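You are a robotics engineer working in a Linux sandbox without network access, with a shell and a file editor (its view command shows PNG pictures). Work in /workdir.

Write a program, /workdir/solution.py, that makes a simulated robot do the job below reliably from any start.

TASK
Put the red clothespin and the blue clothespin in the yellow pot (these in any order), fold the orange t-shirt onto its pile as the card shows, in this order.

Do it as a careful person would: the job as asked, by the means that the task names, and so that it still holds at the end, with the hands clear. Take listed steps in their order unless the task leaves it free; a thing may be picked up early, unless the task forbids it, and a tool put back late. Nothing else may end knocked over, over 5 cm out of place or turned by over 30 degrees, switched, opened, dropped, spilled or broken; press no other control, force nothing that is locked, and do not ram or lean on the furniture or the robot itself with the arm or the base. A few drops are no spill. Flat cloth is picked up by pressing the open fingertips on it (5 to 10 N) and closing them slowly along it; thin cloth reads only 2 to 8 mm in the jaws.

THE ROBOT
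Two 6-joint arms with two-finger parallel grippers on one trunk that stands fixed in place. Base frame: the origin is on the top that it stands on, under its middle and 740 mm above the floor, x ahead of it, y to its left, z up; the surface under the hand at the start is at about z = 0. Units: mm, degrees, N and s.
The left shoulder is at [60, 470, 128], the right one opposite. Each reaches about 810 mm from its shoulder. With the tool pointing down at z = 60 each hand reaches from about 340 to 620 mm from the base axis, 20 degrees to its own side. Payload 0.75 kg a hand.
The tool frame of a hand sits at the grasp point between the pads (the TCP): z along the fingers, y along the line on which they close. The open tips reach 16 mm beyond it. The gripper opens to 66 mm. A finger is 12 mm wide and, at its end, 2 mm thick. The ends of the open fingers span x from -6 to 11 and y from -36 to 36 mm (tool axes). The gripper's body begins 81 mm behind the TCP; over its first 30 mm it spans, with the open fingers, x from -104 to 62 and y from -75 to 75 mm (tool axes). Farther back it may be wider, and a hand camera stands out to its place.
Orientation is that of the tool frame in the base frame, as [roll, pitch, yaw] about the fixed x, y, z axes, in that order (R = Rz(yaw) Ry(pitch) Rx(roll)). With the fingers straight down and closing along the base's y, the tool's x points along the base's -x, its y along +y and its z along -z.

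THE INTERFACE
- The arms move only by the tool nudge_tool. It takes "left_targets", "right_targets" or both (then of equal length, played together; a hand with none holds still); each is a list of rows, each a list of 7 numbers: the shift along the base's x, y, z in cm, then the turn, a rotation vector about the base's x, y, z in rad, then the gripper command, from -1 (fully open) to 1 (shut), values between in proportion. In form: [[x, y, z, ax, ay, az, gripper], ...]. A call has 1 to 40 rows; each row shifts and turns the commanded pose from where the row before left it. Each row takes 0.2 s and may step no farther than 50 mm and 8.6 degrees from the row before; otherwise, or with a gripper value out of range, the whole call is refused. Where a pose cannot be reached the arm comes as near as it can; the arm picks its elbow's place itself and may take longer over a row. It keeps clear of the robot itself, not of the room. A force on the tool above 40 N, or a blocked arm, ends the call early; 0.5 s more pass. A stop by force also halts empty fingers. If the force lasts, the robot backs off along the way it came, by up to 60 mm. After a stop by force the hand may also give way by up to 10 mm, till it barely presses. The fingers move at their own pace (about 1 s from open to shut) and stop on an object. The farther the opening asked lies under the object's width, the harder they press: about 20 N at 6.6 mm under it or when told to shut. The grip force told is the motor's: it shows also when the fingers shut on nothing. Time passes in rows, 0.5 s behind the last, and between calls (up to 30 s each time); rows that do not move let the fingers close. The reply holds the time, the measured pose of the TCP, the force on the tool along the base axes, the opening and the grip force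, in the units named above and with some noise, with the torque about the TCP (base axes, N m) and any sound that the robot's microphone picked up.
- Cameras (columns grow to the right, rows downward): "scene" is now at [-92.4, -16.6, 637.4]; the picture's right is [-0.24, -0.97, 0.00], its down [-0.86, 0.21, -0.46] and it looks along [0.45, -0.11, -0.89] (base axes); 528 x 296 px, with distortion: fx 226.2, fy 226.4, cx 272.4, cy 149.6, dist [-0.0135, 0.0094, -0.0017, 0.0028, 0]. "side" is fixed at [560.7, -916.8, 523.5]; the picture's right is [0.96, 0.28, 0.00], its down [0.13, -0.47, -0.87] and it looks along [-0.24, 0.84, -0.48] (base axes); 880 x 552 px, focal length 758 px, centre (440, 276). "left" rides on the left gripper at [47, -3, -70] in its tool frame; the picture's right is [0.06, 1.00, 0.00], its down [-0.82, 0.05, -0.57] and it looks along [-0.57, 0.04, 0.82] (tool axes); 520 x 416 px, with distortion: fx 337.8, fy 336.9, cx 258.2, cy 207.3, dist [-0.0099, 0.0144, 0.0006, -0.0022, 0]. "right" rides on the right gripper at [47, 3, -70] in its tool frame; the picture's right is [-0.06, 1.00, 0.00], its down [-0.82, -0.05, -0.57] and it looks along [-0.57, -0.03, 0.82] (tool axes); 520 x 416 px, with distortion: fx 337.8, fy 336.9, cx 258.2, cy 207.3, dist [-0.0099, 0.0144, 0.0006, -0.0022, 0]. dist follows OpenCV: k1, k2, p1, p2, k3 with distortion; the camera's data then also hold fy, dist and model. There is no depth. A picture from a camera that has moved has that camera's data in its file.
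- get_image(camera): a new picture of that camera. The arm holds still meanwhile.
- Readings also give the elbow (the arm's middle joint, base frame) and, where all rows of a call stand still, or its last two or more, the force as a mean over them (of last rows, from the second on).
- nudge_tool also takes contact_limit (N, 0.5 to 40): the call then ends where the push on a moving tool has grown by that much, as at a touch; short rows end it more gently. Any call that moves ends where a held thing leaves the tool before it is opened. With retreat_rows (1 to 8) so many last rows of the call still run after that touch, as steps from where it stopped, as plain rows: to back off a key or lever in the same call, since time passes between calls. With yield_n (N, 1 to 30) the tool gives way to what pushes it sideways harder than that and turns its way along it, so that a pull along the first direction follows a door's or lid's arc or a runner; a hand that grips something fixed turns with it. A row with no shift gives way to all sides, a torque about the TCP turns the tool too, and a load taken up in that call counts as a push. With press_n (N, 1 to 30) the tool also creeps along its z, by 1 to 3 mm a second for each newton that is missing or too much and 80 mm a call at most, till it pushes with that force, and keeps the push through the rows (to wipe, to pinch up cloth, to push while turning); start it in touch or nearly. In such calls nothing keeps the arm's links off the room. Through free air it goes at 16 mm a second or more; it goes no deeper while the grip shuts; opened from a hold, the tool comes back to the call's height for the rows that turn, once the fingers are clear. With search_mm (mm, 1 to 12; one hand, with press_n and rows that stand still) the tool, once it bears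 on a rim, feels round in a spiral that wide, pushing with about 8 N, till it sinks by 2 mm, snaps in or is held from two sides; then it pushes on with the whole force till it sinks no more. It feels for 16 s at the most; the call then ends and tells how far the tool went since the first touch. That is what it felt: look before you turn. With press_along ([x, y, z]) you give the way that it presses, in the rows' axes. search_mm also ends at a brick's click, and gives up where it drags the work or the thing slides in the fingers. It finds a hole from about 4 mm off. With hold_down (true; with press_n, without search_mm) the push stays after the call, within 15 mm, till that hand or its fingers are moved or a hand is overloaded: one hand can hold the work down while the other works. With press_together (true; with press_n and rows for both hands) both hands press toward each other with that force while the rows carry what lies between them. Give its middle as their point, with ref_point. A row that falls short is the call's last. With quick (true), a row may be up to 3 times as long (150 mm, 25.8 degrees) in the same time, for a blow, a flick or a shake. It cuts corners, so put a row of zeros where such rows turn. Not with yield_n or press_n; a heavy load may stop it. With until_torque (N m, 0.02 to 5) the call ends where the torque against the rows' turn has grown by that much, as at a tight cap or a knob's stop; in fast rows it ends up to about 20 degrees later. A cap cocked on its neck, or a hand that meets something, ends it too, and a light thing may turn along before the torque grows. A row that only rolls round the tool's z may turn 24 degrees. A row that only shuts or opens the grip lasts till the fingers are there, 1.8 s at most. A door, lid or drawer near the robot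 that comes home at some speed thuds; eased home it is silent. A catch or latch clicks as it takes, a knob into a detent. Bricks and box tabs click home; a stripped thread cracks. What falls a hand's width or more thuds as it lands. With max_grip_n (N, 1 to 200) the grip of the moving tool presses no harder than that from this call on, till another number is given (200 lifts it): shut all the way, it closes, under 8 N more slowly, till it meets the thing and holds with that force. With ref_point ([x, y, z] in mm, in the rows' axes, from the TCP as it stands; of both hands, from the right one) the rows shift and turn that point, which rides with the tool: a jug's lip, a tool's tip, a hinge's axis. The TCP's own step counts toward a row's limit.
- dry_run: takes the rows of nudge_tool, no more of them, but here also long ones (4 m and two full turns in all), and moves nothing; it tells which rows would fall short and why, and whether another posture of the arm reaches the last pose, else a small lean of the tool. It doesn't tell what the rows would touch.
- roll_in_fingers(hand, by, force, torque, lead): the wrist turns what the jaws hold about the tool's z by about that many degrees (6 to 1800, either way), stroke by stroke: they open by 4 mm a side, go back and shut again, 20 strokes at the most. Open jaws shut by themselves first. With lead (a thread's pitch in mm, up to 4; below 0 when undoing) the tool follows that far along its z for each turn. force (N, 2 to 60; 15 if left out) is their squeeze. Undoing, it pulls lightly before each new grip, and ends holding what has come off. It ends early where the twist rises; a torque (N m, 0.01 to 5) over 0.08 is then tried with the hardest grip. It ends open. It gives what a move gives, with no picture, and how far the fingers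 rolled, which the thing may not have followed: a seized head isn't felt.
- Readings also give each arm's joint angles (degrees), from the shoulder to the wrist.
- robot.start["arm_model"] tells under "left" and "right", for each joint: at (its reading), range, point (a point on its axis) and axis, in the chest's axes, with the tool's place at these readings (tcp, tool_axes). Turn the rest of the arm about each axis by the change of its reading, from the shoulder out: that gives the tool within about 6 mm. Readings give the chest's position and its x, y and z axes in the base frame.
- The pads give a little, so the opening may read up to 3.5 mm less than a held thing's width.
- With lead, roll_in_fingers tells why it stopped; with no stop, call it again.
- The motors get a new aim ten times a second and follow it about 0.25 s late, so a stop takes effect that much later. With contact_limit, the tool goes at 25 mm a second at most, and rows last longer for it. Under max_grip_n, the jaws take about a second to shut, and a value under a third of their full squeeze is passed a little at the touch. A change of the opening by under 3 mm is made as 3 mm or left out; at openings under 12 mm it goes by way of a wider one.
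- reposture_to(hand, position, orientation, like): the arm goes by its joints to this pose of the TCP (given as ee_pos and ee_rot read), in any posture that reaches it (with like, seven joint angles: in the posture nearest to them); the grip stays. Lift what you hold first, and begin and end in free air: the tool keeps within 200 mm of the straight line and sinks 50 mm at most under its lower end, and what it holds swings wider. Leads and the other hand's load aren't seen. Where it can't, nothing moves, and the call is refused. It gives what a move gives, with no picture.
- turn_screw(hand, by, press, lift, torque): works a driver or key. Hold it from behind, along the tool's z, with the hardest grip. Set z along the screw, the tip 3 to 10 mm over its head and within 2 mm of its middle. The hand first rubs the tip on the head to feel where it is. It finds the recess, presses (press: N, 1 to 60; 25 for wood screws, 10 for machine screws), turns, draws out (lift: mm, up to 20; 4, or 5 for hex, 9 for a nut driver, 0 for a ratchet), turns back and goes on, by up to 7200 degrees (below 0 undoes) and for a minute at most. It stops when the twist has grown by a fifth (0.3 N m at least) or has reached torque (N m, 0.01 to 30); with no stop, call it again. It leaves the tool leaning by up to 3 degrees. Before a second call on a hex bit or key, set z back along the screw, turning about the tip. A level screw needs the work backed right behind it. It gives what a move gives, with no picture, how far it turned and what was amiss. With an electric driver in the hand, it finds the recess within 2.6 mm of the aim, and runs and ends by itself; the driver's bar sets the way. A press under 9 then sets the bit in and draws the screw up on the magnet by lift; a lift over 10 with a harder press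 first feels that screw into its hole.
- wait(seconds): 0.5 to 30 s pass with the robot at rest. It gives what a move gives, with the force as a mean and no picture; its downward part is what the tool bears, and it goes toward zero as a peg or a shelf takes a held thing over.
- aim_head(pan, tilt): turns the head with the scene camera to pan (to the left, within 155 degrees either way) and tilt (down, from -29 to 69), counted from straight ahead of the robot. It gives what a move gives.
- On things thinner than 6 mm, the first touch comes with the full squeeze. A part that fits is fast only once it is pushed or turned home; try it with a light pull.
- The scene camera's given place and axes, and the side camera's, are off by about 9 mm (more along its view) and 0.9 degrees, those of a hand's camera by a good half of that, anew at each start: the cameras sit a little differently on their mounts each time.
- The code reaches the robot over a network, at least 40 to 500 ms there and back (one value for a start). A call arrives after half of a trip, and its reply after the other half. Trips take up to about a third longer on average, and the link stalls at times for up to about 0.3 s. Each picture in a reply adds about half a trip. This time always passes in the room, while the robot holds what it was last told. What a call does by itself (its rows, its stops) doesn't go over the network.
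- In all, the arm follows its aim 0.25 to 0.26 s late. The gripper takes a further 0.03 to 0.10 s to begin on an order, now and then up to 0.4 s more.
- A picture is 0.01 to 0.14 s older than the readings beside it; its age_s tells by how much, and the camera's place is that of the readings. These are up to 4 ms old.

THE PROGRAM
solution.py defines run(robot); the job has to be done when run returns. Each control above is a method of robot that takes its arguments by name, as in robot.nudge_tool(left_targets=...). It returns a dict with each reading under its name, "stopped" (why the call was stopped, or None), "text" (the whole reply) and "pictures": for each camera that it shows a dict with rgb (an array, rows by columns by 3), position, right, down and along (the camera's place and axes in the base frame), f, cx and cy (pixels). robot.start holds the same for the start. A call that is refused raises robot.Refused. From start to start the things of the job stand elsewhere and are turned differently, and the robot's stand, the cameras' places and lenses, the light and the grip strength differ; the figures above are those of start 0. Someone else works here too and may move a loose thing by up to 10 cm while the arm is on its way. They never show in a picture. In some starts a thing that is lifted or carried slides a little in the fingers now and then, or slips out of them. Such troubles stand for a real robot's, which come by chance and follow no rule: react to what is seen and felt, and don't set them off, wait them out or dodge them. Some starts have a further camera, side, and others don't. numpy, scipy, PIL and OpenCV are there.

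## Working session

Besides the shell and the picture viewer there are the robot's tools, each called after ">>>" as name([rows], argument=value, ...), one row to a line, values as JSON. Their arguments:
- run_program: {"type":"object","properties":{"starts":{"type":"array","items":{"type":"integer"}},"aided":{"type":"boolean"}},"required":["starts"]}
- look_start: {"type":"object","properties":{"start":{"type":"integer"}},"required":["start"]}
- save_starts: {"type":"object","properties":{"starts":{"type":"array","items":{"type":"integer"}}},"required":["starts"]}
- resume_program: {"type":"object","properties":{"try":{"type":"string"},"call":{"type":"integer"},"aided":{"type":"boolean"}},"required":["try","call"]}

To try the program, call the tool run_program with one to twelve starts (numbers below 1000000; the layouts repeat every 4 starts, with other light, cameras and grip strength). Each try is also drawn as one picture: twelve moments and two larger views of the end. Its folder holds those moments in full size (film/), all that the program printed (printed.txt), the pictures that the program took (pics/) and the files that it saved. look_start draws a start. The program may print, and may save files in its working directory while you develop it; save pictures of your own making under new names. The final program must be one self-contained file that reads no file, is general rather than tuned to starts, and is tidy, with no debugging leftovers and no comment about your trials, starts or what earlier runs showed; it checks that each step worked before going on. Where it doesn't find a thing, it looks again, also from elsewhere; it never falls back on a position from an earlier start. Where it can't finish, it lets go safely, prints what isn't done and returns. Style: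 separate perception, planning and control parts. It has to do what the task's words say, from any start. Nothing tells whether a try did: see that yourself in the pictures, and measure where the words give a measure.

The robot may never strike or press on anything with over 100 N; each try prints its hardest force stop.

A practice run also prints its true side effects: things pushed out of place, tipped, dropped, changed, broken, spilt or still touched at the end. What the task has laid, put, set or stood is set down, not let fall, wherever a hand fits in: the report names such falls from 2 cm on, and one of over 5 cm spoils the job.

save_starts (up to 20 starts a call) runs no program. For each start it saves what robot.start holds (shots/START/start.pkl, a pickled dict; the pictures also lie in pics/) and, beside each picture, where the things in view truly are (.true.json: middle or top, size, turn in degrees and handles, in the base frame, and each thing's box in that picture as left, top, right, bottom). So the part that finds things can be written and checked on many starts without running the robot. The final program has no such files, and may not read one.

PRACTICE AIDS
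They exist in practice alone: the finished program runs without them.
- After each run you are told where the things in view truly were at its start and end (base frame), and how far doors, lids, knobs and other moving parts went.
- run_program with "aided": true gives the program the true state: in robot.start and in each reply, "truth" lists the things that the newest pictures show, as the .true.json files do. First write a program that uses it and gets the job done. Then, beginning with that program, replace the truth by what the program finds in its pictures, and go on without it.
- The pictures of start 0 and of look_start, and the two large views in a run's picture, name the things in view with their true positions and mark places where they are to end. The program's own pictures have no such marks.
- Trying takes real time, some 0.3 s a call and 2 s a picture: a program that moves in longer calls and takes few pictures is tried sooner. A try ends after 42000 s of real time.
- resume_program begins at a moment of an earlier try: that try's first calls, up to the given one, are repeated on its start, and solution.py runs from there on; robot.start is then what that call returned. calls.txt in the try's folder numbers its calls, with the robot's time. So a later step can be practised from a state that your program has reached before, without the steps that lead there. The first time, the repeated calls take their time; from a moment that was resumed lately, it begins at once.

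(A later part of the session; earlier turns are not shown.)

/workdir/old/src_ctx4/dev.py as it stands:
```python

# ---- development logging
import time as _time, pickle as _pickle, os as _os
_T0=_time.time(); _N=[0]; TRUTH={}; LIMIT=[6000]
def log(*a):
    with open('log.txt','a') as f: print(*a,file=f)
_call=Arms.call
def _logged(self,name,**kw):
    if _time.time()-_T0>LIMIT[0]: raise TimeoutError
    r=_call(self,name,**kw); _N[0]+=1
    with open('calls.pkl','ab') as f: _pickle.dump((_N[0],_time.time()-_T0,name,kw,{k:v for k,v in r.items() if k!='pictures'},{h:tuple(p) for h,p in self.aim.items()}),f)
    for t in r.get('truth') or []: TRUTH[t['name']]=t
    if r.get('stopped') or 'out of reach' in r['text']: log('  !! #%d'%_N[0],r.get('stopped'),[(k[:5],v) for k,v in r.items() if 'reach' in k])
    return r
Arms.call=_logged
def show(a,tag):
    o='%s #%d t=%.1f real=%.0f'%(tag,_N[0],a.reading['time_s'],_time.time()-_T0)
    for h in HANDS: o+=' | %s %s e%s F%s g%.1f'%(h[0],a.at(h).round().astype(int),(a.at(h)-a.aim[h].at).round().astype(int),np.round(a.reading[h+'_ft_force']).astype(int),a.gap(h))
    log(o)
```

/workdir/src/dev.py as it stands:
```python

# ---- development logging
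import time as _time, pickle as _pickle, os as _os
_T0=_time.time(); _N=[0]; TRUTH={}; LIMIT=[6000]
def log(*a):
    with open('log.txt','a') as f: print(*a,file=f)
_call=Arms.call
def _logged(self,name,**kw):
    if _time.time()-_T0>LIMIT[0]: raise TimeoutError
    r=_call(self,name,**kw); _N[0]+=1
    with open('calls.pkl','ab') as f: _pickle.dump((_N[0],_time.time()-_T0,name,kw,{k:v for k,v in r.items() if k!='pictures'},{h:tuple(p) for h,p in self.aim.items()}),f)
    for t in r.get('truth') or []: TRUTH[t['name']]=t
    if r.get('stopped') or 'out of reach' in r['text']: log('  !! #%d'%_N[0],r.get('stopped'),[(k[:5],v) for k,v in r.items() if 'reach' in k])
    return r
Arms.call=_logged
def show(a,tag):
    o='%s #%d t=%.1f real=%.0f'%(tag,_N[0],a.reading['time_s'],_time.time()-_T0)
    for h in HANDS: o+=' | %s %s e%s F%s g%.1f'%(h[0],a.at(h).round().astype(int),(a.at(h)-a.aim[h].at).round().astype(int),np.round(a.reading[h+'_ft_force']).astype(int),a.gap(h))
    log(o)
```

```bash
cd /workdir; cat p/5task.py
```

```text
# ================================================================ the job

PATIENCE = 1300.    # seconds, after which the shirt is not spread anew
LAY_LIMITS = np.array([25., 25., 15.])      # for the size, the edges and what sticks out
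LAY_MARGINS = np.array([4., 5., 1.])        # kept from these limits as long as there is time to fold again


class Job:
    """Looks, has the steps planned and done, and checks each of them."""

    def __init__(self, robot):
        self.arms = Arms(robot)
        self.camera = ()
        self.edge = None
        self.pile = None
        self.pile_home = None
        self.pile_away = False
        self.load = None        # the outline of the shirt while it lies on the pile
        self.clearance = 4.     # of the fingertips over the top when they push the pile
        self.guesses = 0        # grasps in a row at cloth whose shape was not made out

    # ---------------------------------------------------------------- looking

    def look(self):
        return Scene(View(self.arms.picture('scene'), *self.camera), self.edge)

    def hand_look(self, hand):
        return Scene(View(self.arms.picture(hand)), self.edge)

    def find(self, what, finder):
        """A scene and what the finder sees in it; if need be the head is turned for another look."""
        for pan, tilt in ((None, None), (0, 60), (-25, 55), (25, 55)):
            if pan is not None:
                self.arms.aim_head(pan, tilt)
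            scene = self.look()
            found = finder(scene)
            if pan:
                self.arms.aim_head()
            if found is not None:
                return scene, found
        raise Trouble(f'{what} is not in sight')

    def shirt(self, *heights):
        return self.find('the t-shirt', lambda scene: scene.shirt(*heights))

    def get_ready(self):
        """Clears the view; where the pile stands on the right, the job is done in mirror image."""
        arms = self.arms
        arms.aim_head()
        arms.move({hand: [Pose(point(at[:2] - 60 * outward(hand, at), max(at[2], 200))), parked(hand)]
                   for hand, (at, _, _) in arms.held().items()}, spin=60)
        if self.find('the pile', Scene.pile)[1].middle[1] < 0:
            arms.mirror()

    def calibrate(self):
        """Shows the head camera the fingertips at some places, to learn how it sits on its mount."""
        arms = self.arms
        picture = arms.picture('scene')
        view = View(picture)
        scene = Scene(view)
        heap, self.edge = scene.shirt(70), scene.edge
        tips, pixels = [], []
        for x, y in ((150, 115), (130, 200), (255, 215), (385, 185)):
            spots = {hand: np.array([x, y * SIDE[hand]]) for hand in HANDS}
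            spots = {hand: spot for hand, spot in spots.items()
                     if heap is None or area(heap) > HEAP_AREA or np.linalg.norm(GRID[heap] - spot, axis=1).min() > 40}
            if not spots:
                continue
            aways = {hand: unit(spot - view.eye[:2]) for hand, spot in spots.items()}
            arms.move({hand: [stance(hand, spot, z, heading(aways[hand]), -22 * aways[hand], 0.) for z in (140, 72)]
                       for hand, spot in spots.items()}, speed=300, spin=70)
            shown = View(arms.picture('scene'))
            for hand in spots:
                pixel = find_fingertips(shown, arms.at(hand), arms.turn(hand))
                if pixel is not None:
                    tips.append(arms.at(hand))
                    pixels.append(pixel)
            arms.move({hand: [Pose(arms.aim[hand].at + 70 * UP)] for hand in spots}, speed=300)
        arms.park()
        if len(tips) < 3:
            raise Trouble('the fingertips were not seen')
        self.camera = fit_camera(picture, np.array(tips), np.array(pixels))
        self.edge = self.look().front_edge()

    # ---------------------------------------------------------------- the clothespins

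    def pick_pin(self, hand, colour, pin, floor):
        """Grips a pin that lies at some height; returns its box as the hand's camera saw it, pointing as the hand does."""
        arms = self.arms
        for _ in range(4):
            yaw = yaw_for(hand, pin.middle, turned(pin.axis))
            arms.move({hand: [stance(hand, pin.middle - 22 * compass(yaw), floor + z, yaw, gap=46.) for z in (116, 46)]},
                      spin=60)
            seen = self.hand_look(hand).pin(colour, floor + 13)
            if seen is None:
                raise Trouble(f'the {colour} clothespin is no longer there')
            pin, before = seen, pin
            if norm(pin.middle - before.middle) < 30:
                break
        yaw = yaw_for(hand, pin.middle, turned(pin.axis))
        arms.move({hand: [stance(hand, pin.middle - (arms.at(hand) - arms.aim[hand].at)[:2], floor + 32, yaw)]})
        arms.settle({hand: point(pin.middle, floor + 30)}, 2)
        arms.move({hand: [Pose(arms.aim[hand].at - 25 * UP)]}, speed=100)
        arms.settle({hand: point(pin.middle, floor + 5)})
        arms.move({hand: [Pose(gap=0)]}, max_grip_n=14)
        if not 7 < arms.gap(hand) < 26:
            arms.move({hand: [Pose(gap=46.)]})
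            raise Trouble(f'the {colour} clothespin was missed')
        return pin._replace(axis=compass(yaw))

    def aim_at_pot(self, hand, colour, pin, pot, aside):
        """Brings the held pin over the pot; returns where the fingertips have to go down."""
        arms = self.arms
        for _ in range(3):
            pot = pot.facing(pin.axis)
            beside = aside * turned(pot.axis)
            arms.carry({hand: [stance(hand, pot.middle + beside, 66, heading(pot.axis))]}, speed=160)
            way = self.hand_look(hand).way_into_pot(colour, arms.at(hand), pin, pot)
            if way is not None and norm(way + beside) < 28:
                return arms.at(hand)[:2] + way + beside
            arms.carry({hand: [stance(hand, pin.middle, 66, heading(pin.axis))]}, speed=160)
            pot = self.find('the pot', Scene.pot)[1]
        raise Trouble('the pot is not under the hand')

    def look_into(self, pot):
        """Looks from above with a hand's camera."""
        hand = min(HANDS, key=lambda hand: norm(pot.middle - SHOULDER[hand][:2]))
        way = pot.facing(outward(hand, pot.middle)).axis
        self.arms.move({hand: [stance(hand, pot.middle - 18 * way, 165, heading(way), -20 * way)]}, spin=60)
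        scene = self.hand_look(hand)
        self.arms.park([hand])
        return scene

    def put_pin(self, colour, aside):
        arms = self.arms
        scene, pot = self.find('the pot', Scene.pot)
        outside = pot.beyond(GRID) > 4
        pin = scene.pin(colour, within=outside)
        if pin is None:
            above = self.look_into(pot)
            if above.in_pot(colour):
                return
            pin = above.pin(colour, POT_HEIGHT / 2) or self.find(
                f'the {colour} clothespin', lambda scene: scene.pin(colour, within=outside))[1]
        floor = POT_HEIGHT / 2 if pot.beyond(pin.middle) < 0 else 0.
        hand = min(HANDS, key=lambda hand: max(norm(at - SHOULDER[hand][:2]) for at in (pin.middle, pot.middle)))
        pin = self.pick_pin(hand, colour, pin, floor)
        spot, height = pin.middle, arms.at(hand)[2]
        try:
            arms.carry({hand: [Pose(arms.aim[hand].at + (58 - floor / 2) * UP)]}, speed=160)
            spot = self.aim_at_pot(hand, colour, pin, pot, aside)
            height -= floor
        finally:
            if arms.holds(hand):
                arms.set_pin(hand, spot, height)
        if not self.look_into(self.find('the pot', Scene.pot)[1]).in_pot(colour):
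            raise Trouble(f'the {colour} clothespin does not lie in the pot')

    # ---------------------------------------------------------------- spreading the shirt

    def unfold(self, hand, at_corner, lane):
        """Takes the lowest tip, hand after hand, until the shirt is held by a diagonal, and lays it out."""
        arms = self.arms
        for turn in range(6):
            arms.carry({hand: [Pose(arms.aim[hand].at + 100 * UP), hang_pose(hand)]}, spin=50)
            length = self.look().hanging_length(arms.at(hand))
            ready = at_corner and length > 430 - 10 * turn
            arms.carry({hand: trail_way(hand, length, lane, not ready)}, speed=220, spin=50)
            held, other = arms.at(hand)[:2], OTHER[hand]
            if not ready:
                arms.let_go([hand], 50.)
            tip, inward = tip_of(self.shirt(4)[1], lambda points: points @ compass(-58 * SIDE[hand]))
            if not can_pinch(other, tip, self.edge, 700) or ready and norm(tip - held) < 190:
                raise Trouble('the lowest tip lies out of reach')
            arms.pinch({other: tip_grasp(other, tip, inward)})
            if ready:
                return self.lay_by_diagonal(lane)
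            hand, at_corner = other, True
        raise Trouble('the t-shirt does not come loose')

    def lay_by_diagonal(self, lane):
        """Draws the hands apart and lays the shirt down."""
        arms = self.arms
        arms.carry(raising_ways(arms.held(), diagonal_drape(lane), self.edge), speed=220)
        drape = diagonal_drape(lane, norm(arms.at(HEM_HAND) - arms.at(COLLAR_HAND)))
        arms.carry(laying_ways(arms.held(), drape, self.edge), speed=190)
        arms.let_go(HANDS)

    def lay_by_side(self, grasps, lane):
        """Turns the shirt over like a page and draws it flat; the hands keep their hold."""
        arms, drape = self.arms, side_drape(grasps, lane)
        arms.pinch(grasps)
        arms.carry(raising_ways(arms.held(), drape, self.edge), speed=220)
        arms.carry(laying_ways(arms.held(), drape, self.edge), speed=190)

    def take_up(self, mask, fit, pot, lane):
        """Lifts the shirt by the best place that offers, and lays it out anew."""
        clear = mask if pot is None else mask & (pot.beyond(GRID) > 35)
        heaped = area(mask) < HEAP_AREA or area(mask & (self.pile.beyond(GRID) < 0)) > 3000
        if heaped:
            hand, grasp = heap_grasp(clear, self.edge, self.pile)
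            self.arms.grab(hand, grasp)
        else:
            corner = None if self.arms.misses else corner_grasp(mask, fit, self.edge)
            hand, grasp = corner or stray_grasp(clear, self.edge, self.guesses)
            self.guesses = 0 if corner else self.guesses + 1
            self.arms.pinch({hand: grasp})
        self.unfold(hand, not heaped, lane)

    def spread(self):
        """Brings the shirt flat and face down; returns its frame while the hands still hold its near edge."""
        laid, wrinkles = 0, 7.5     # the longer it takes, the less is asked
        while self.arms.reading['time_s'] < PATIENCE:
            scene, mask = self.shirt(4)
            pot = scene.pot()
            fit, lane = fit_shirt(mask), free_lane(pot, self.pile)
            grasps = side_grasps(mask, fit, self.edge)
            if grasps is None or self.arms.misses > 1:
                self.take_up(mask, fit, pot, lane)
                continue
            self.lay_by_side(grasps, lane)
            laid, self.guesses = laid + 1, 0
            scene, mask = self.shirt(4)
            fit = fit_shirt(mask)
            if lies_flat(fit, self.arms.held(), min(2 * laid, 16)) and not scene.shows_print(fit.frame):
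                if scene.wrinkles(fit.frame) < wrinkles:
                    return fit.frame
                wrinkles += 4
            self.arms.let_go(HANDS)
        raise Trouble('the t-shirt does not come to lie flat')

    # ---------------------------------------------------------------- folding

    def fold(self, fold):
        """Carries what the hands hold over to the fold's ends and lets go; returns the shirt's patch."""
        arms = self.arms
        way = unit(fold.ends[HEM_HAND] - arms.at(HEM_HAND)[:2])
        arms.carry(fold_ways(arms.held(), fold), speed=140)
        arms.settle({hand: point(end, fold.height) for hand, end in fold.ends.items()}, 4)
        arms.let_go(HANDS, 16., point(18 * way, 14))
        return self.shirt(2, 12)[1]

    def fold_up(self):
        """Spreads and folds the shirt; returns its landmarks and its frame."""
        arms = self.arms
        frame = self.spread()
        mask = self.fold(side_fold(frame, arms.held(), NEAR))
        fit = fit_shirt(mask)
        grasps = side_grasps(mask, fit, self.edge, FLAP_GAP)
        if grasps is None or fit.frame.up @ frame.up < .97 or np.abs(strip_misses(mask, fit.frame)[NEAR]).max() > 22:
            raise Trouble('the near side did not fold in')
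        marks = Landmarks(mask, fit.frame, lasting_part)
        arms.pinch(grasps)
        frame = marks.track(self.shirt(2, 12)[1], fit.frame)
        mask = self.fold(side_fold(frame, arms.held(), FAR))
        frame = marks.track(mask, frame)
        if np.abs(strip_misses(mask, frame)[FAR]).max() > 25:
            raise Trouble('the far side did not fold in')
        grasps, fold = hem_fold(mask, frame)
        arms.pinch(grasps)
        frame = marks.track(self.fold(fold), frame, CHEST_PRINT[1])
        if max(packet_faults(self.shirt(4, 30)[1], frame, self.pile)) > 35:
            raise Trouble('the hem did not fold up squarely')
        return marks, frame

    # ---------------------------------------------------------------- the pile

    def track_pile(self):
        """Takes the pile's place from a picture; while the shirt covers it, from how that has moved."""
        scene, pile = self.look(), self.pile
        box, mask = scene.pile(), scene.shirt_on_pile()
        if box and max(abs(box.length - pile.length), abs(box.width - pile.width)) < 15:
            self.pile = pile._replace(middle=box.middle, axis=box.axis)
        elif mask is not None and self.load:
            frame = self.load.follow(mask, pile.axis)
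            self.pile = pile._replace(middle=frame.origin, axis=frame.up)
        elif mask is not None and pile.beyond(GRID[mask].mean(0)) < 0:
            self.load = Landmarks(mask, Frame(pile.middle, pile.axis))

    def slide_pile(self, goal):
        for _ in range(5):
            self.track_pile()
            if abs(goal.middle[1] - self.pile.middle[1]) < 20:
                return
            hand, touches, end = pile_push(self.pile, goal)
            try:
                self.arms.push(hand, touches, self.clearance)
            except Trouble:
                self.clearance = min(self.clearance + 2, 9)     # leaned fingers that rub the top dig in
                raise
            self.pile = end
        raise Trouble('the pile does not slide')

    def draw_onto_pile(self, length):
        """Draws the held shirt on, stop by stop, and corrects each hand by where its folded end is seen."""
        arms, shifts = self.arms, {hand: np.zeros(3) for hand in HANDS}
        for pair in drawing_pairs(self.pile, length):
            arms.carry({hand: [pose._replace(at=pose.at + shifts[hand])] for hand, pose in pair.items()}, speed=150)
            scene = self.shirt(arms.at(HEM_HAND)[2])[0]
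            for hand, pose in pair.items():
                at = arms.at(hand)
                shifts[hand] += drawing_miss(scene.shirt(at[2] + 3), self.pile, hand, pose.at, at)
        arms.let_go(HANDS, 22., point(30 * self.pile.axis, 8))

    def lay_on_pile(self, marks, frame):
        arms = self.arms
        self.pile = self.find('the pile', Scene.pile)[1]
        self.pile_home, self.pile_away, self.load = self.pile_home or self.pile, True, None
        self.slide_pile(dock_for(packet_grasps(self.shirt(4, 16)[1], frame), self.pile))
        mask = self.shirt(4, 16)[1]
        frame = marks.track(mask, frame, CHEST_PRINT[1])
        grasps = packet_grasps(mask, frame)
        arms.pinch(grasps)
        arms.carry(packet_ways(grasps, frame, self.pile), speed=150)
        self.pile = self.pile._replace(middle=self.pile.middle + 2 * self.pile.axis)
        self.draw_onto_pile(np.mean(packet_lengths(mask, frame)))
        scene, mask = self.find('the t-shirt', Scene.shirt_on_pile)
        limits = LAY_LIMITS - LAY_MARGINS * (arms.reading['time_s'] < PATIENCE / 2)
        if any(lay_faults(mask, self.pile) > limits) or scene.pile(5000):
            raise Trouble('the t-shirt does not lie neatly on the pile')

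    def put_pile_back(self):
        if self.pile_away:
            self.slide_pile(self.pile_home)
            self.pile_away = False

    def do_shirt(self):
        self.put_pile_back()
        self.pile = self.pile or self.find('the pile', Scene.pile)[1]
        self.lay_on_pile(*self.fold_up())

    # ---------------------------------------------------------------- all of it

    def insist(self, step, tries):
        """Tells whether a step worked within so many tries; after each that fails, the hands let go."""
        for _ in range(tries):
            try:
                step()
                return True
            except Trouble as trouble:
                print('trouble:', trouble)
                self.recover()
        return False

    def recover(self):
        for _ in range(3):
            try:
                return self.arms.set_down(-90. if self.pile_away else 0.)
            except Trouble as trouble:
                print('trouble:', trouble)

    def do(self):
        """Returns what is left undone."""
        self.insist(self.get_ready, 2)
        self.insist(self.calibrate, 2)
        undone = [f'the {colour} clothespin is not in the pot' for colour, aside in (('blue', 16), ('red', -16))
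                  if not self.insist(lambda: self.put_pin(colour, aside), 4)]
        if not self.insist(self.do_shirt, 12):
            undone.append('the t-shirt is not folded on its pile')
        if not self.insist(self.put_pile_back, 3):
            undone.append('the pile is not back in its place')
        return undone


def run(robot):
    undone = Job(robot).do()
    print('Not done: ' + '; '.join(undone) if undone else 'Done.')
```

```bash
cd /workdir; cat p/4control.py; cat p/dev.py
```

```text
# ================================================================ control

ROW_TIME = .2
SAG = .02       # by how much a hand hangs below its command, for each millimetre of reach
MIRROR = np.diag([1., -1., 1.])


class Arms:
    """Both arms and the head; keeps track of the commanded poses."""

    def __init__(self, robot):
        self.robot = robot
        self.reading = robot.start
        self.axes = np.eye(3)
        self.names = {'left': 'left', 'right': 'right', 'scene': 'scene'}
        self.aim = {hand: Pose(self.at(hand), self.turn(hand), OPENING) for hand in HANDS}
        self.misses = 0     # pinches in a row that came up empty

    def mirror(self):
        """Swaps left and right in all that is read and commanded from now on."""
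        self.axes = MIRROR @ self.axes
        self.names.update(left=self.names['right'], right=self.names['left'])
        self.aim = {OTHER[hand]: Pose(MIRROR @ at, MIRROR @ turn @ MIRROR, gap)
                    for hand, (at, turn, gap) in self.aim.items()}

    def turn(self, hand):
        angles = self.reading[self.names[hand] + '_ee_rot']
        return self.axes @ Rotation.from_euler('xyz', angles, degrees=True).as_matrix() @ self.axes

    def at(self, hand):
        return self.axes @ self.reading[self.names[hand] + '_ee_pos'] + TIP * self.turn(hand)[:, 2]

    def gap(self, hand):
        return self.reading[self.names[hand] + '_finger_gap']

    def holds(self, hand, least=EMPTY):
        return self.aim[hand].gap == 0 and self.gap(hand) > least

    def held(self):
        return {hand: self.aim[hand]._replace(at=self.at(hand)) for hand in HANDS}

    def call(self, name, **arguments):
        try:
            reply = getattr(self.robot, name)(**arguments)
        except self.robot.Refused as refusal:
            raise Trouble(f'{name} was refused: {refusal}')
        if 'left_ee_pos' in reply:
            self.reading = reply
        return reply

    def picture(self, camera):
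        picture = self.call('get_image', camera=self.names[camera])['pictures'][self.names[camera]]
        return {**picture, **{name: self.axes @ picture[name] for name in ('position', 'right', 'down', 'along')}}

    def aim_head(self, pan=0, tilt=60):
        self.call('aim_head', pan=pan * float(self.axes[1, 1]), tilt=tilt)

    @staticmethod
    def leg(starts, goals, speed, spin):
        """The poses, one row apart, by which the hands reach their goals together."""
        def between(start, goal, part):
            return Pose(start.at + (goal.at - start.at) * part,
                        spun(twist_between(start.turn, goal.turn) * part) @ start.turn, goal.gap)

        def rows(olds, news):
            most = 1e-3
            for hand in goals:
                old, new = olds[hand], news[hand]
                step = new.at - old.at - TIP * (new.turn - old.turn)[:, 2]
                most = max(most, norm(step) / speed, math.degrees(norm(twist_between(old.turn, new.turn))) / spin)
            return most / ROW_TIME

        fine = 3 * math.ceil(rows(starts, goals))
        path = [starts]
        for part in np.arange(1, fine + 1) / fine:
            poses = {hand: between(starts[hand], goals[hand], part) for hand in goals}
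            path.append({hand: unwound(hand, path[-1][hand], pose._replace(turn=reaching(hand, pose.at, pose.turn)))
                         for hand, pose in poses.items()})
        spent = np.cumsum([0] + [rows(old, new) for old, new in zip(path, path[1:])])
        count = math.ceil(spent[-1])
        places = np.interp(np.arange(1, count + 1) / count, spent / spent[-1], range(fine + 1))
        return [{hand: between(path[index][hand], path[index + 1][hand], place - index) for hand in goals}
                for place, index in zip(places, np.minimum(places.astype(int), fine - 1))]

    def move(self, ways, speed=240., spin=42., **options):
        """Moves through lists of poses, in which a None keeps that value; raises if it is cut short."""
        if speed > 240 or spin > 42:
            options['quick'] = True
        poses = [{hand: self.aim[hand] for hand in ways}]
        for index in range(max(map(len, ways.values()))):
            goals = {hand: Pose(*(old if new is None else new for old, new in
                                  zip(poses[-1][hand], way[index] if index < len(way) else Pose())))
                     for hand, way in ways.items()}
            poses += self.leg(poses[-1], goals, speed, spin)
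        for first in range(1, len(poses), 40):
            self.play(poses[first:first + 40], options)

    def play(self, poses, options):
        targets = {}
        for hand in poses[0]:
            track = [self.aim[hand]] + [pose[hand] for pose in poses]
            targets[self.names[hand] + '_targets'] = [
                [*(self.axes @ (new.at - old.at - TIP * (new.turn - old.turn)[:, 2]) / 10).tolist(),
                 *twist_between(self.axes @ old.turn, self.axes @ new.turn).tolist(),
                 float(np.clip(1 - 2 * new.gap / OPENING, -1, 1))]
                for old, new in zip(track, track[1:])]
        try:
            reply = self.call('nudge_tool', **targets, **options)
        except Trouble:
            reply = self.call('wait', seconds=.5)       # a call that is broken off may have been played all the same
            if any(norm(self.at(hand) - pose.at) > max(norm(self.at(hand) - self.aim[hand].at), 25)
                   for hand, pose in poses[-1].items()):
                raise
        fault = reply['stopped'] or ('a pose was out of reach' if 'out of reach' in reply['text'] else None)
        for hand, pose in poses[-1].items():
            self.aim[hand] = Pose(self.at(hand), self.turn(hand), pose.gap) if fault or 'press_n' in options else pose
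        if fault:
            raise Trouble(fault)

    def settle(self, goals, within=3.):
        """Takes out what the soft joints leave between the fingertips and their goals."""
        misses = {hand: goal - self.at(hand) for hand, goal in goals.items()}
        ways = {hand: [Pose(self.aim[hand].at + np.clip(miss, -25, 25))]
                for hand, miss in misses.items() if np.abs(miss).max() > within}
        if ways:
            self.move(ways)

    def park(self, hands=HANDS):
        """Opens the fingers, rises clear of the top's things and goes out of sight."""
        ways = {}
        for hand in hands:
            at = self.aim[hand].at
            pulled_in = 60 if norm(at - SHOULDER[hand]) > 560 else 0
            ways[hand] = [Pose(point(at[:2] - pulled_in * outward(hand, at), max(at[2], 140))), parked(hand)]
        self.move(ways, speed=300, spin=70, max_grip_n=200)

    def try_pinch(self, grasps, tries):
        """Presses the open fingertips on cloth and shuts them; tries again where they get too little."""
        press = {'press_n': 7., 'press_along': [0, 0, -1]}
        for attempt in range(tries):
            if attempt:
                self.move({hand: [Pose(gap=grasp.gap - 10)] for hand, grasp in grasps.items()})
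            self.move({hand: [stance(hand, grasp.at, z, grasp.yaw, grasp.lean, grasp.gap)
                              for z in (grasp.height + (40 if attempt else 110), grasp.height + 30, grasp.height)]
                       for hand, grasp in grasps.items()}, spin=60)
            self.settle({hand: point(grasp.at, grasp.height) for hand, grasp in grasps.items()})
            for _ in range(3):
                self.move({hand: [Pose()] * 5 for hand in grasps}, **press)
                if all(self.at(hand)[2] < grasp.height - 10 for hand, grasp in grasps.items()):
                    break
            self.move({hand: [Pose(gap=0)] for hand in grasps}, **press)
            grasps = {hand: grasp._replace(at=grasp.at + grasp.deeper, gap=min(grasp.gap + 10, OPENING),
                                           firm=max(grasp.firm - 1.2, FIRM))
                      for hand, grasp in grasps.items() if not self.holds(hand, grasp.firm)}
            if not grasps:
                return True
            press['press_n'] += 1.5
        return False

    def pinch(self, grasps):
        self.misses = 0 if self.try_pinch(grasps, 3) else self.misses + 1
        if self.misses:
            raise Trouble('the fingers found no cloth')

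    def grab(self, hand, grasp):
        """Takes the upper folds of a heap; where it is too low for that, pinches it."""
        self.move({hand: [stance(hand, grasp.at, grasp.height + z, grasp.yaw, gap=grasp.gap) for z in (130, 0)]
                         + [Pose(gap=0)]}, spin=60)
        if not self.holds(hand, FIRM):
            self.pinch({hand: grasp})

    def carry(self, ways, **options):
        self.move(ways, **options)
        if not all(map(self.holds, ways)):
            raise Trouble('what was held slipped out')

    def let_go(self, hands, gap=30., aside=np.zeros(3)):
        """Opens a little, draws the fingers out from the cloth and parks."""
        self.move({hand: [Pose(gap=gap), Pose(self.aim[hand].at + aside),
                          Pose(self.aim[hand].at + aside + 25 * UP - 70 * self.aim[hand].turn[:, 2])] for hand in hands})
        self.park(hands)

    def set_down(self, y):
        """Lays what the hands still hold on the top, around a y."""
        holding = [hand for hand in HANDS if self.holds(hand)]
        idle = [hand for hand in HANDS if hand not in holding]
        if idle:
            self.let_go(idle, OPENING)
        if holding:
            ways = {}
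            for hand in holding:
                xy = np.array([220., y + (90. if len(holding) == 2 else 30.) * SIDE[hand]])
                yaw = heading(outward(hand, xy))
                ways[hand] = [Pose(self.aim[hand].at + 60 * UP), stance(hand, xy, 130, yaw), stance(hand, xy, 40, yaw)]
            self.move(ways, speed=180)
            self.let_go(holding)

    def feel_top(self, hand):
        """Lets the fingertips sink till they rest on the top; returns the height that they read there."""
        for _ in range(6):
            before = self.at(hand)[2]
            self.move({hand: [Pose()] * 6}, press_n=7., press_along=[0, 0, -1])
            height = self.at(hand)[2]
            if height < -4 or before - 2 < height < 16:
                return max(height, -2.)
        raise Trouble('the fingers do not get down to the top')

    def push(self, hand, touches, clearance):
        """Slides a thing along the top with the open fingers' ends, leaned so that they meet it low down."""
        def pose(touch, back, height):
            at, inward = touch
            return stance(hand, at - back * inward, height, yaw + wrap(heading(inward) - yaw, 180), 32 * inward, OPENING)

        (first, inward), last = touches[0], touches[-1]
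        yaw = yaw_for(hand, first, turned(inward))
        self.move({hand: [pose(touches[0], 45, height) for height in (140, 20)]}, spin=60)
        z = self.feel_top(hand) + clearance + SAG * norm(first - SHOULDER[hand][:2])
        self.move({hand: [pose(touches[0], 45, z + 8), pose(touches[0], 25, z)] + [pose(touch, 0, z) for touch in touches]},
                  speed=105)
        self.move({hand: [pose(last, 25, z + 8), pose(last, 40, 150)]})
        self.park([hand])

    def set_pin(self, hand, spot, height):
        """Lowers a held pin to the height at which it was gripped, and lets go."""
        self.settle({hand: point(spot, 62)}, 1.5)
        self.carry({hand: [Pose(self.aim[hand].at + (height + 12 - self.at(hand)[2]) * UP)]}, speed=100)
        self.settle({hand: point(spot, height + 6)}, 2)
        self.move({hand: [Pose(gap=self.gap(hand) + 9), Pose(self.aim[hand].at + 80 * UP)]})
        self.park([hand])




# ---- development logging
import time as _time, pickle as _pickle, functools as _ft
_T0=_time.time(); _N=[0]; TRUTH={}; LIMIT=[11500]; LOCAL=[False]; _A=[None]
class Stop(Exception): pass
def fmt(x):
    if isinstance(x,np.ndarray): return 'mask%d'%area(x) if x.dtype==bool else str(np.round(x).astype(int).tolist()).replace(' ','')
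    if isinstance(x,Fit): return 'fit %d o%s up%d s%.3f'%(x.score,fmt(x.frame.origin),heading(x.frame.up),x.frame.scale)
    if isinstance(x,Box): return 'box(%s %d %dx%d)'%(fmt(x.middle),heading(x.axis),x.length,x.width)
    if isinstance(x,Grasp): return 'G(%s y%d g%d)'%(fmt(x.at),x.yaw,x.gap)
    if isinstance(x,dict): return '{'+' '.join('%s:%s'%(k[0],fmt(v)) for k,v in x.items())+'}'
    if isinstance(x,(tuple,list)): return '('+' '.join(map(fmt,x))+')'
    if isinstance(x,(float,np.floating)): return '%.0f'%x
    return str(x)[:40]
def log(*a):
    with open('log.txt','a') as f: print('#%d t%.0f r%d'%(_N[0],_A[0].reading['time_s'],(_time.time()-_T0)/60),*[x if isinstance(x,str) else fmt(x) for x in a],file=f)
_call=Arms.call
def _logged(self,name,**kw):
    _A[0]=self; LOCAL[0]='setbox' in vars(type(self.robot))
    if _time.time()-_T0>LIMIT[0]: raise Stop
    r=_call(self,name,**kw); _N[0]+=1
    with open('calls.pkl','ab') as f: _pickle.dump((_N[0],_time.time()-_T0,name,kw,{k:v for k,v in r.items() if k!='pictures'},{h:tuple(p) for h,p in self.aim.items()}),f)
    for t in r.get('truth') or []: TRUTH[t['name']]=t
    if r.get('stopped') or 'out of reach' in r['text']: log('  !!',str(r.get('stopped')),str([(k[:5],v) for k,v in r.items() if 'reach' in k]),hands())
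    return r
Arms.call=_logged
def hands():
    a=_A[0]; return ' | '.join('%s %s e%s L%d g%.1f'%(h[0],fmt(a.at(h)),fmt(a.at(h)-a.aim[h].at+1e-9),math.degrees(math.acos(min(1,-a.turn(h)[2,2]))),a.gap(h)) for h in HANDS if norm(a.at(h)-parked(h).at)>40)
def snap(*cams):
    a=_A[0]
    if LOCAL[0]: return
    for c in cams:
        if c!='side' or 'side' in a.robot.start['pictures']: a.call('get_image',camera=a.names.get(c,c))
def truth():
    t=TRUTH.get('orange t-shirt')
    return '' if not t else 'T%s open %.2f top %d'%(fmt(np.array(t['own_corners']+[t['neck']])[:,:2]),t['lies_open'],t['top_z'])
def safely(f,*a,**k):
    try: f(*a,**k)
    except Stop: raise
    except Exception as e: log('HOOK',repr(e))
def watch(owner,name,after=None,before=None):
    old=getattr(owner,name) if owner else globals()[name]
    def new(*a,**k):
        if before: safely(before,*a,**k)
        r=old(*a,**k)
        if after: safely(after,r,*a,**k)
        return r
    setattr(owner,name,new) if owner else globals().__setitem__(name,new)
watch(None,'fit_shirt',lambda r,m:log(r,m,truth()))
watch(Scene,'wrinkles',lambda r,*a:log('wrinkles %.1f'%r))
watch(None,'diagonal_drape',lambda r,l,*a:a and log('span',a,r.span,truth()))
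watch(Landmarks,'track',lambda r,l,m,f,*a:log('track',r.origin,'%.1f'%heading(r.up),'neck',r.place(0,416),truth()))
watch(Scene,'way_into_pot',lambda r,s,c,h,p,q:log('way',r,s.pot(),h,[np.array(TRUTH[n]['centre']) for n in ('pot',c+' clothespin') if n in TRUTH]))
watch(Arms,'carry',lambda r,a,w,**k:snap('side') if len(w)>1 else 0)
watch(None,'lies_flat',lambda r,f,m,l:log('flat',r,[f.frame.local(p.at[:2]) for p in m.values()],'%.1f %.1f %.1f %.1f'%(f.seen('hem',1,(156,0)),f.seen('side',1),f.seen('sleeve',1),f.seen('shoulder',1))))
watch(Scene,'shows_print',lambda r,*a:log('print',r))
watch(None,'fit_camera',lambda r,p,t,q:log('camera',r[0],len(t),'res %.1f'%np.abs(View(p,*r).pixels(t)-q).mean()))
watch(Scene,'hanging_length',lambda r,*a:log('hang',r,hands(),truth()))
watch(Arms,'try_pinch',lambda r,a,g,n:(log('pinched',r,hands()),snap(*g)),lambda a,g,n:log('pinch',g))
watch(Arms,'push',lambda r,a,*p:log('push',p[0],p[1][0][0],heading(p[1][0][1]),p[1][-1][0],heading(p[1][-1][1])))
watch(Arms,'let_go',None,lambda a,h,*r:log('let go',hands()))
watch(Job,'fold',lambda r,*a:snap('side'))
watch(Job,'track_pile',lambda r,j:log('pile',j.pile,[np.array(TRUTH[n]['centre'][:2]+[TRUTH[n]['yaw']-90]) for n in TRUTH if 'folded' in n]))
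watch(None,'strip_misses',lambda r,m,f:log('strip',np.array(list(r.values()))[:,[0,4,7,10,14]],f.origin,heading(f.up),truth()))
watch(None,'packet_faults',lambda r,m,f,p:log('packet',r,[edges_at(m,f,u=u)[0] for u in (-62,0,62)],truth()))
watch(Job,'pick_pin',lambda r,j,h,c,p,z:log('pin',c,p,r,hands()))
watch(Scene,'in_pot',lambda r,s,c:log('in pot',c,r,[np.array(TRUTH[n]['centre']) for n in ('pot',c+' clothespin') if n in TRUTH]))
watch(Job,'recover',None,lambda j:log('RECOVER',hands()))
watch(None,'lay_faults',lambda r,m,p:(log('on pile',r,box_of(m).facing(p.axis),p,truth()),snap('side')))
_faults=lay_faults; _LAYS=[0]
def lay_faults(m,p):
    r=_faults(m,p); _LAYS[0]+=1
    if _LAYS[0]==1 and _time.time()-_T0<6000 and not LOCAL[0]:
        log('FORCED REDO'); return 99,99,99
    return r
watch(None,'drawing_miss',lambda r,m,p,h,g,a:log('draw',h,r,'goal',g,'at',a))
watch(Job,'slide_pile',lambda r,j,g:snap('side'))
def extend(t): LIMIT[0]=max(LIMIT[0],t)
watch(Job,'lay_by_side',None,lambda *a:extend(12300))
watch(Job,'fold',None,lambda *a:extend(13800))
watch(Job,'lay_on_pile',None,lambda *a:extend(14400))
def print(*a,_p=print,**k):
    if 'file' in k: return _p(*a,**k)
    log('>>',' '.join(map(str,a)))
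_put=Job.put_pin
Job.put_pin=lambda j,*a: None if LOCAL[0] else _put(j,*a)
_run=run
def run(robot):
    try: _run(robot)
    except Stop: log('TIME')
    except Exception:
        import traceback; log('CRASH',traceback.format_exc())
```

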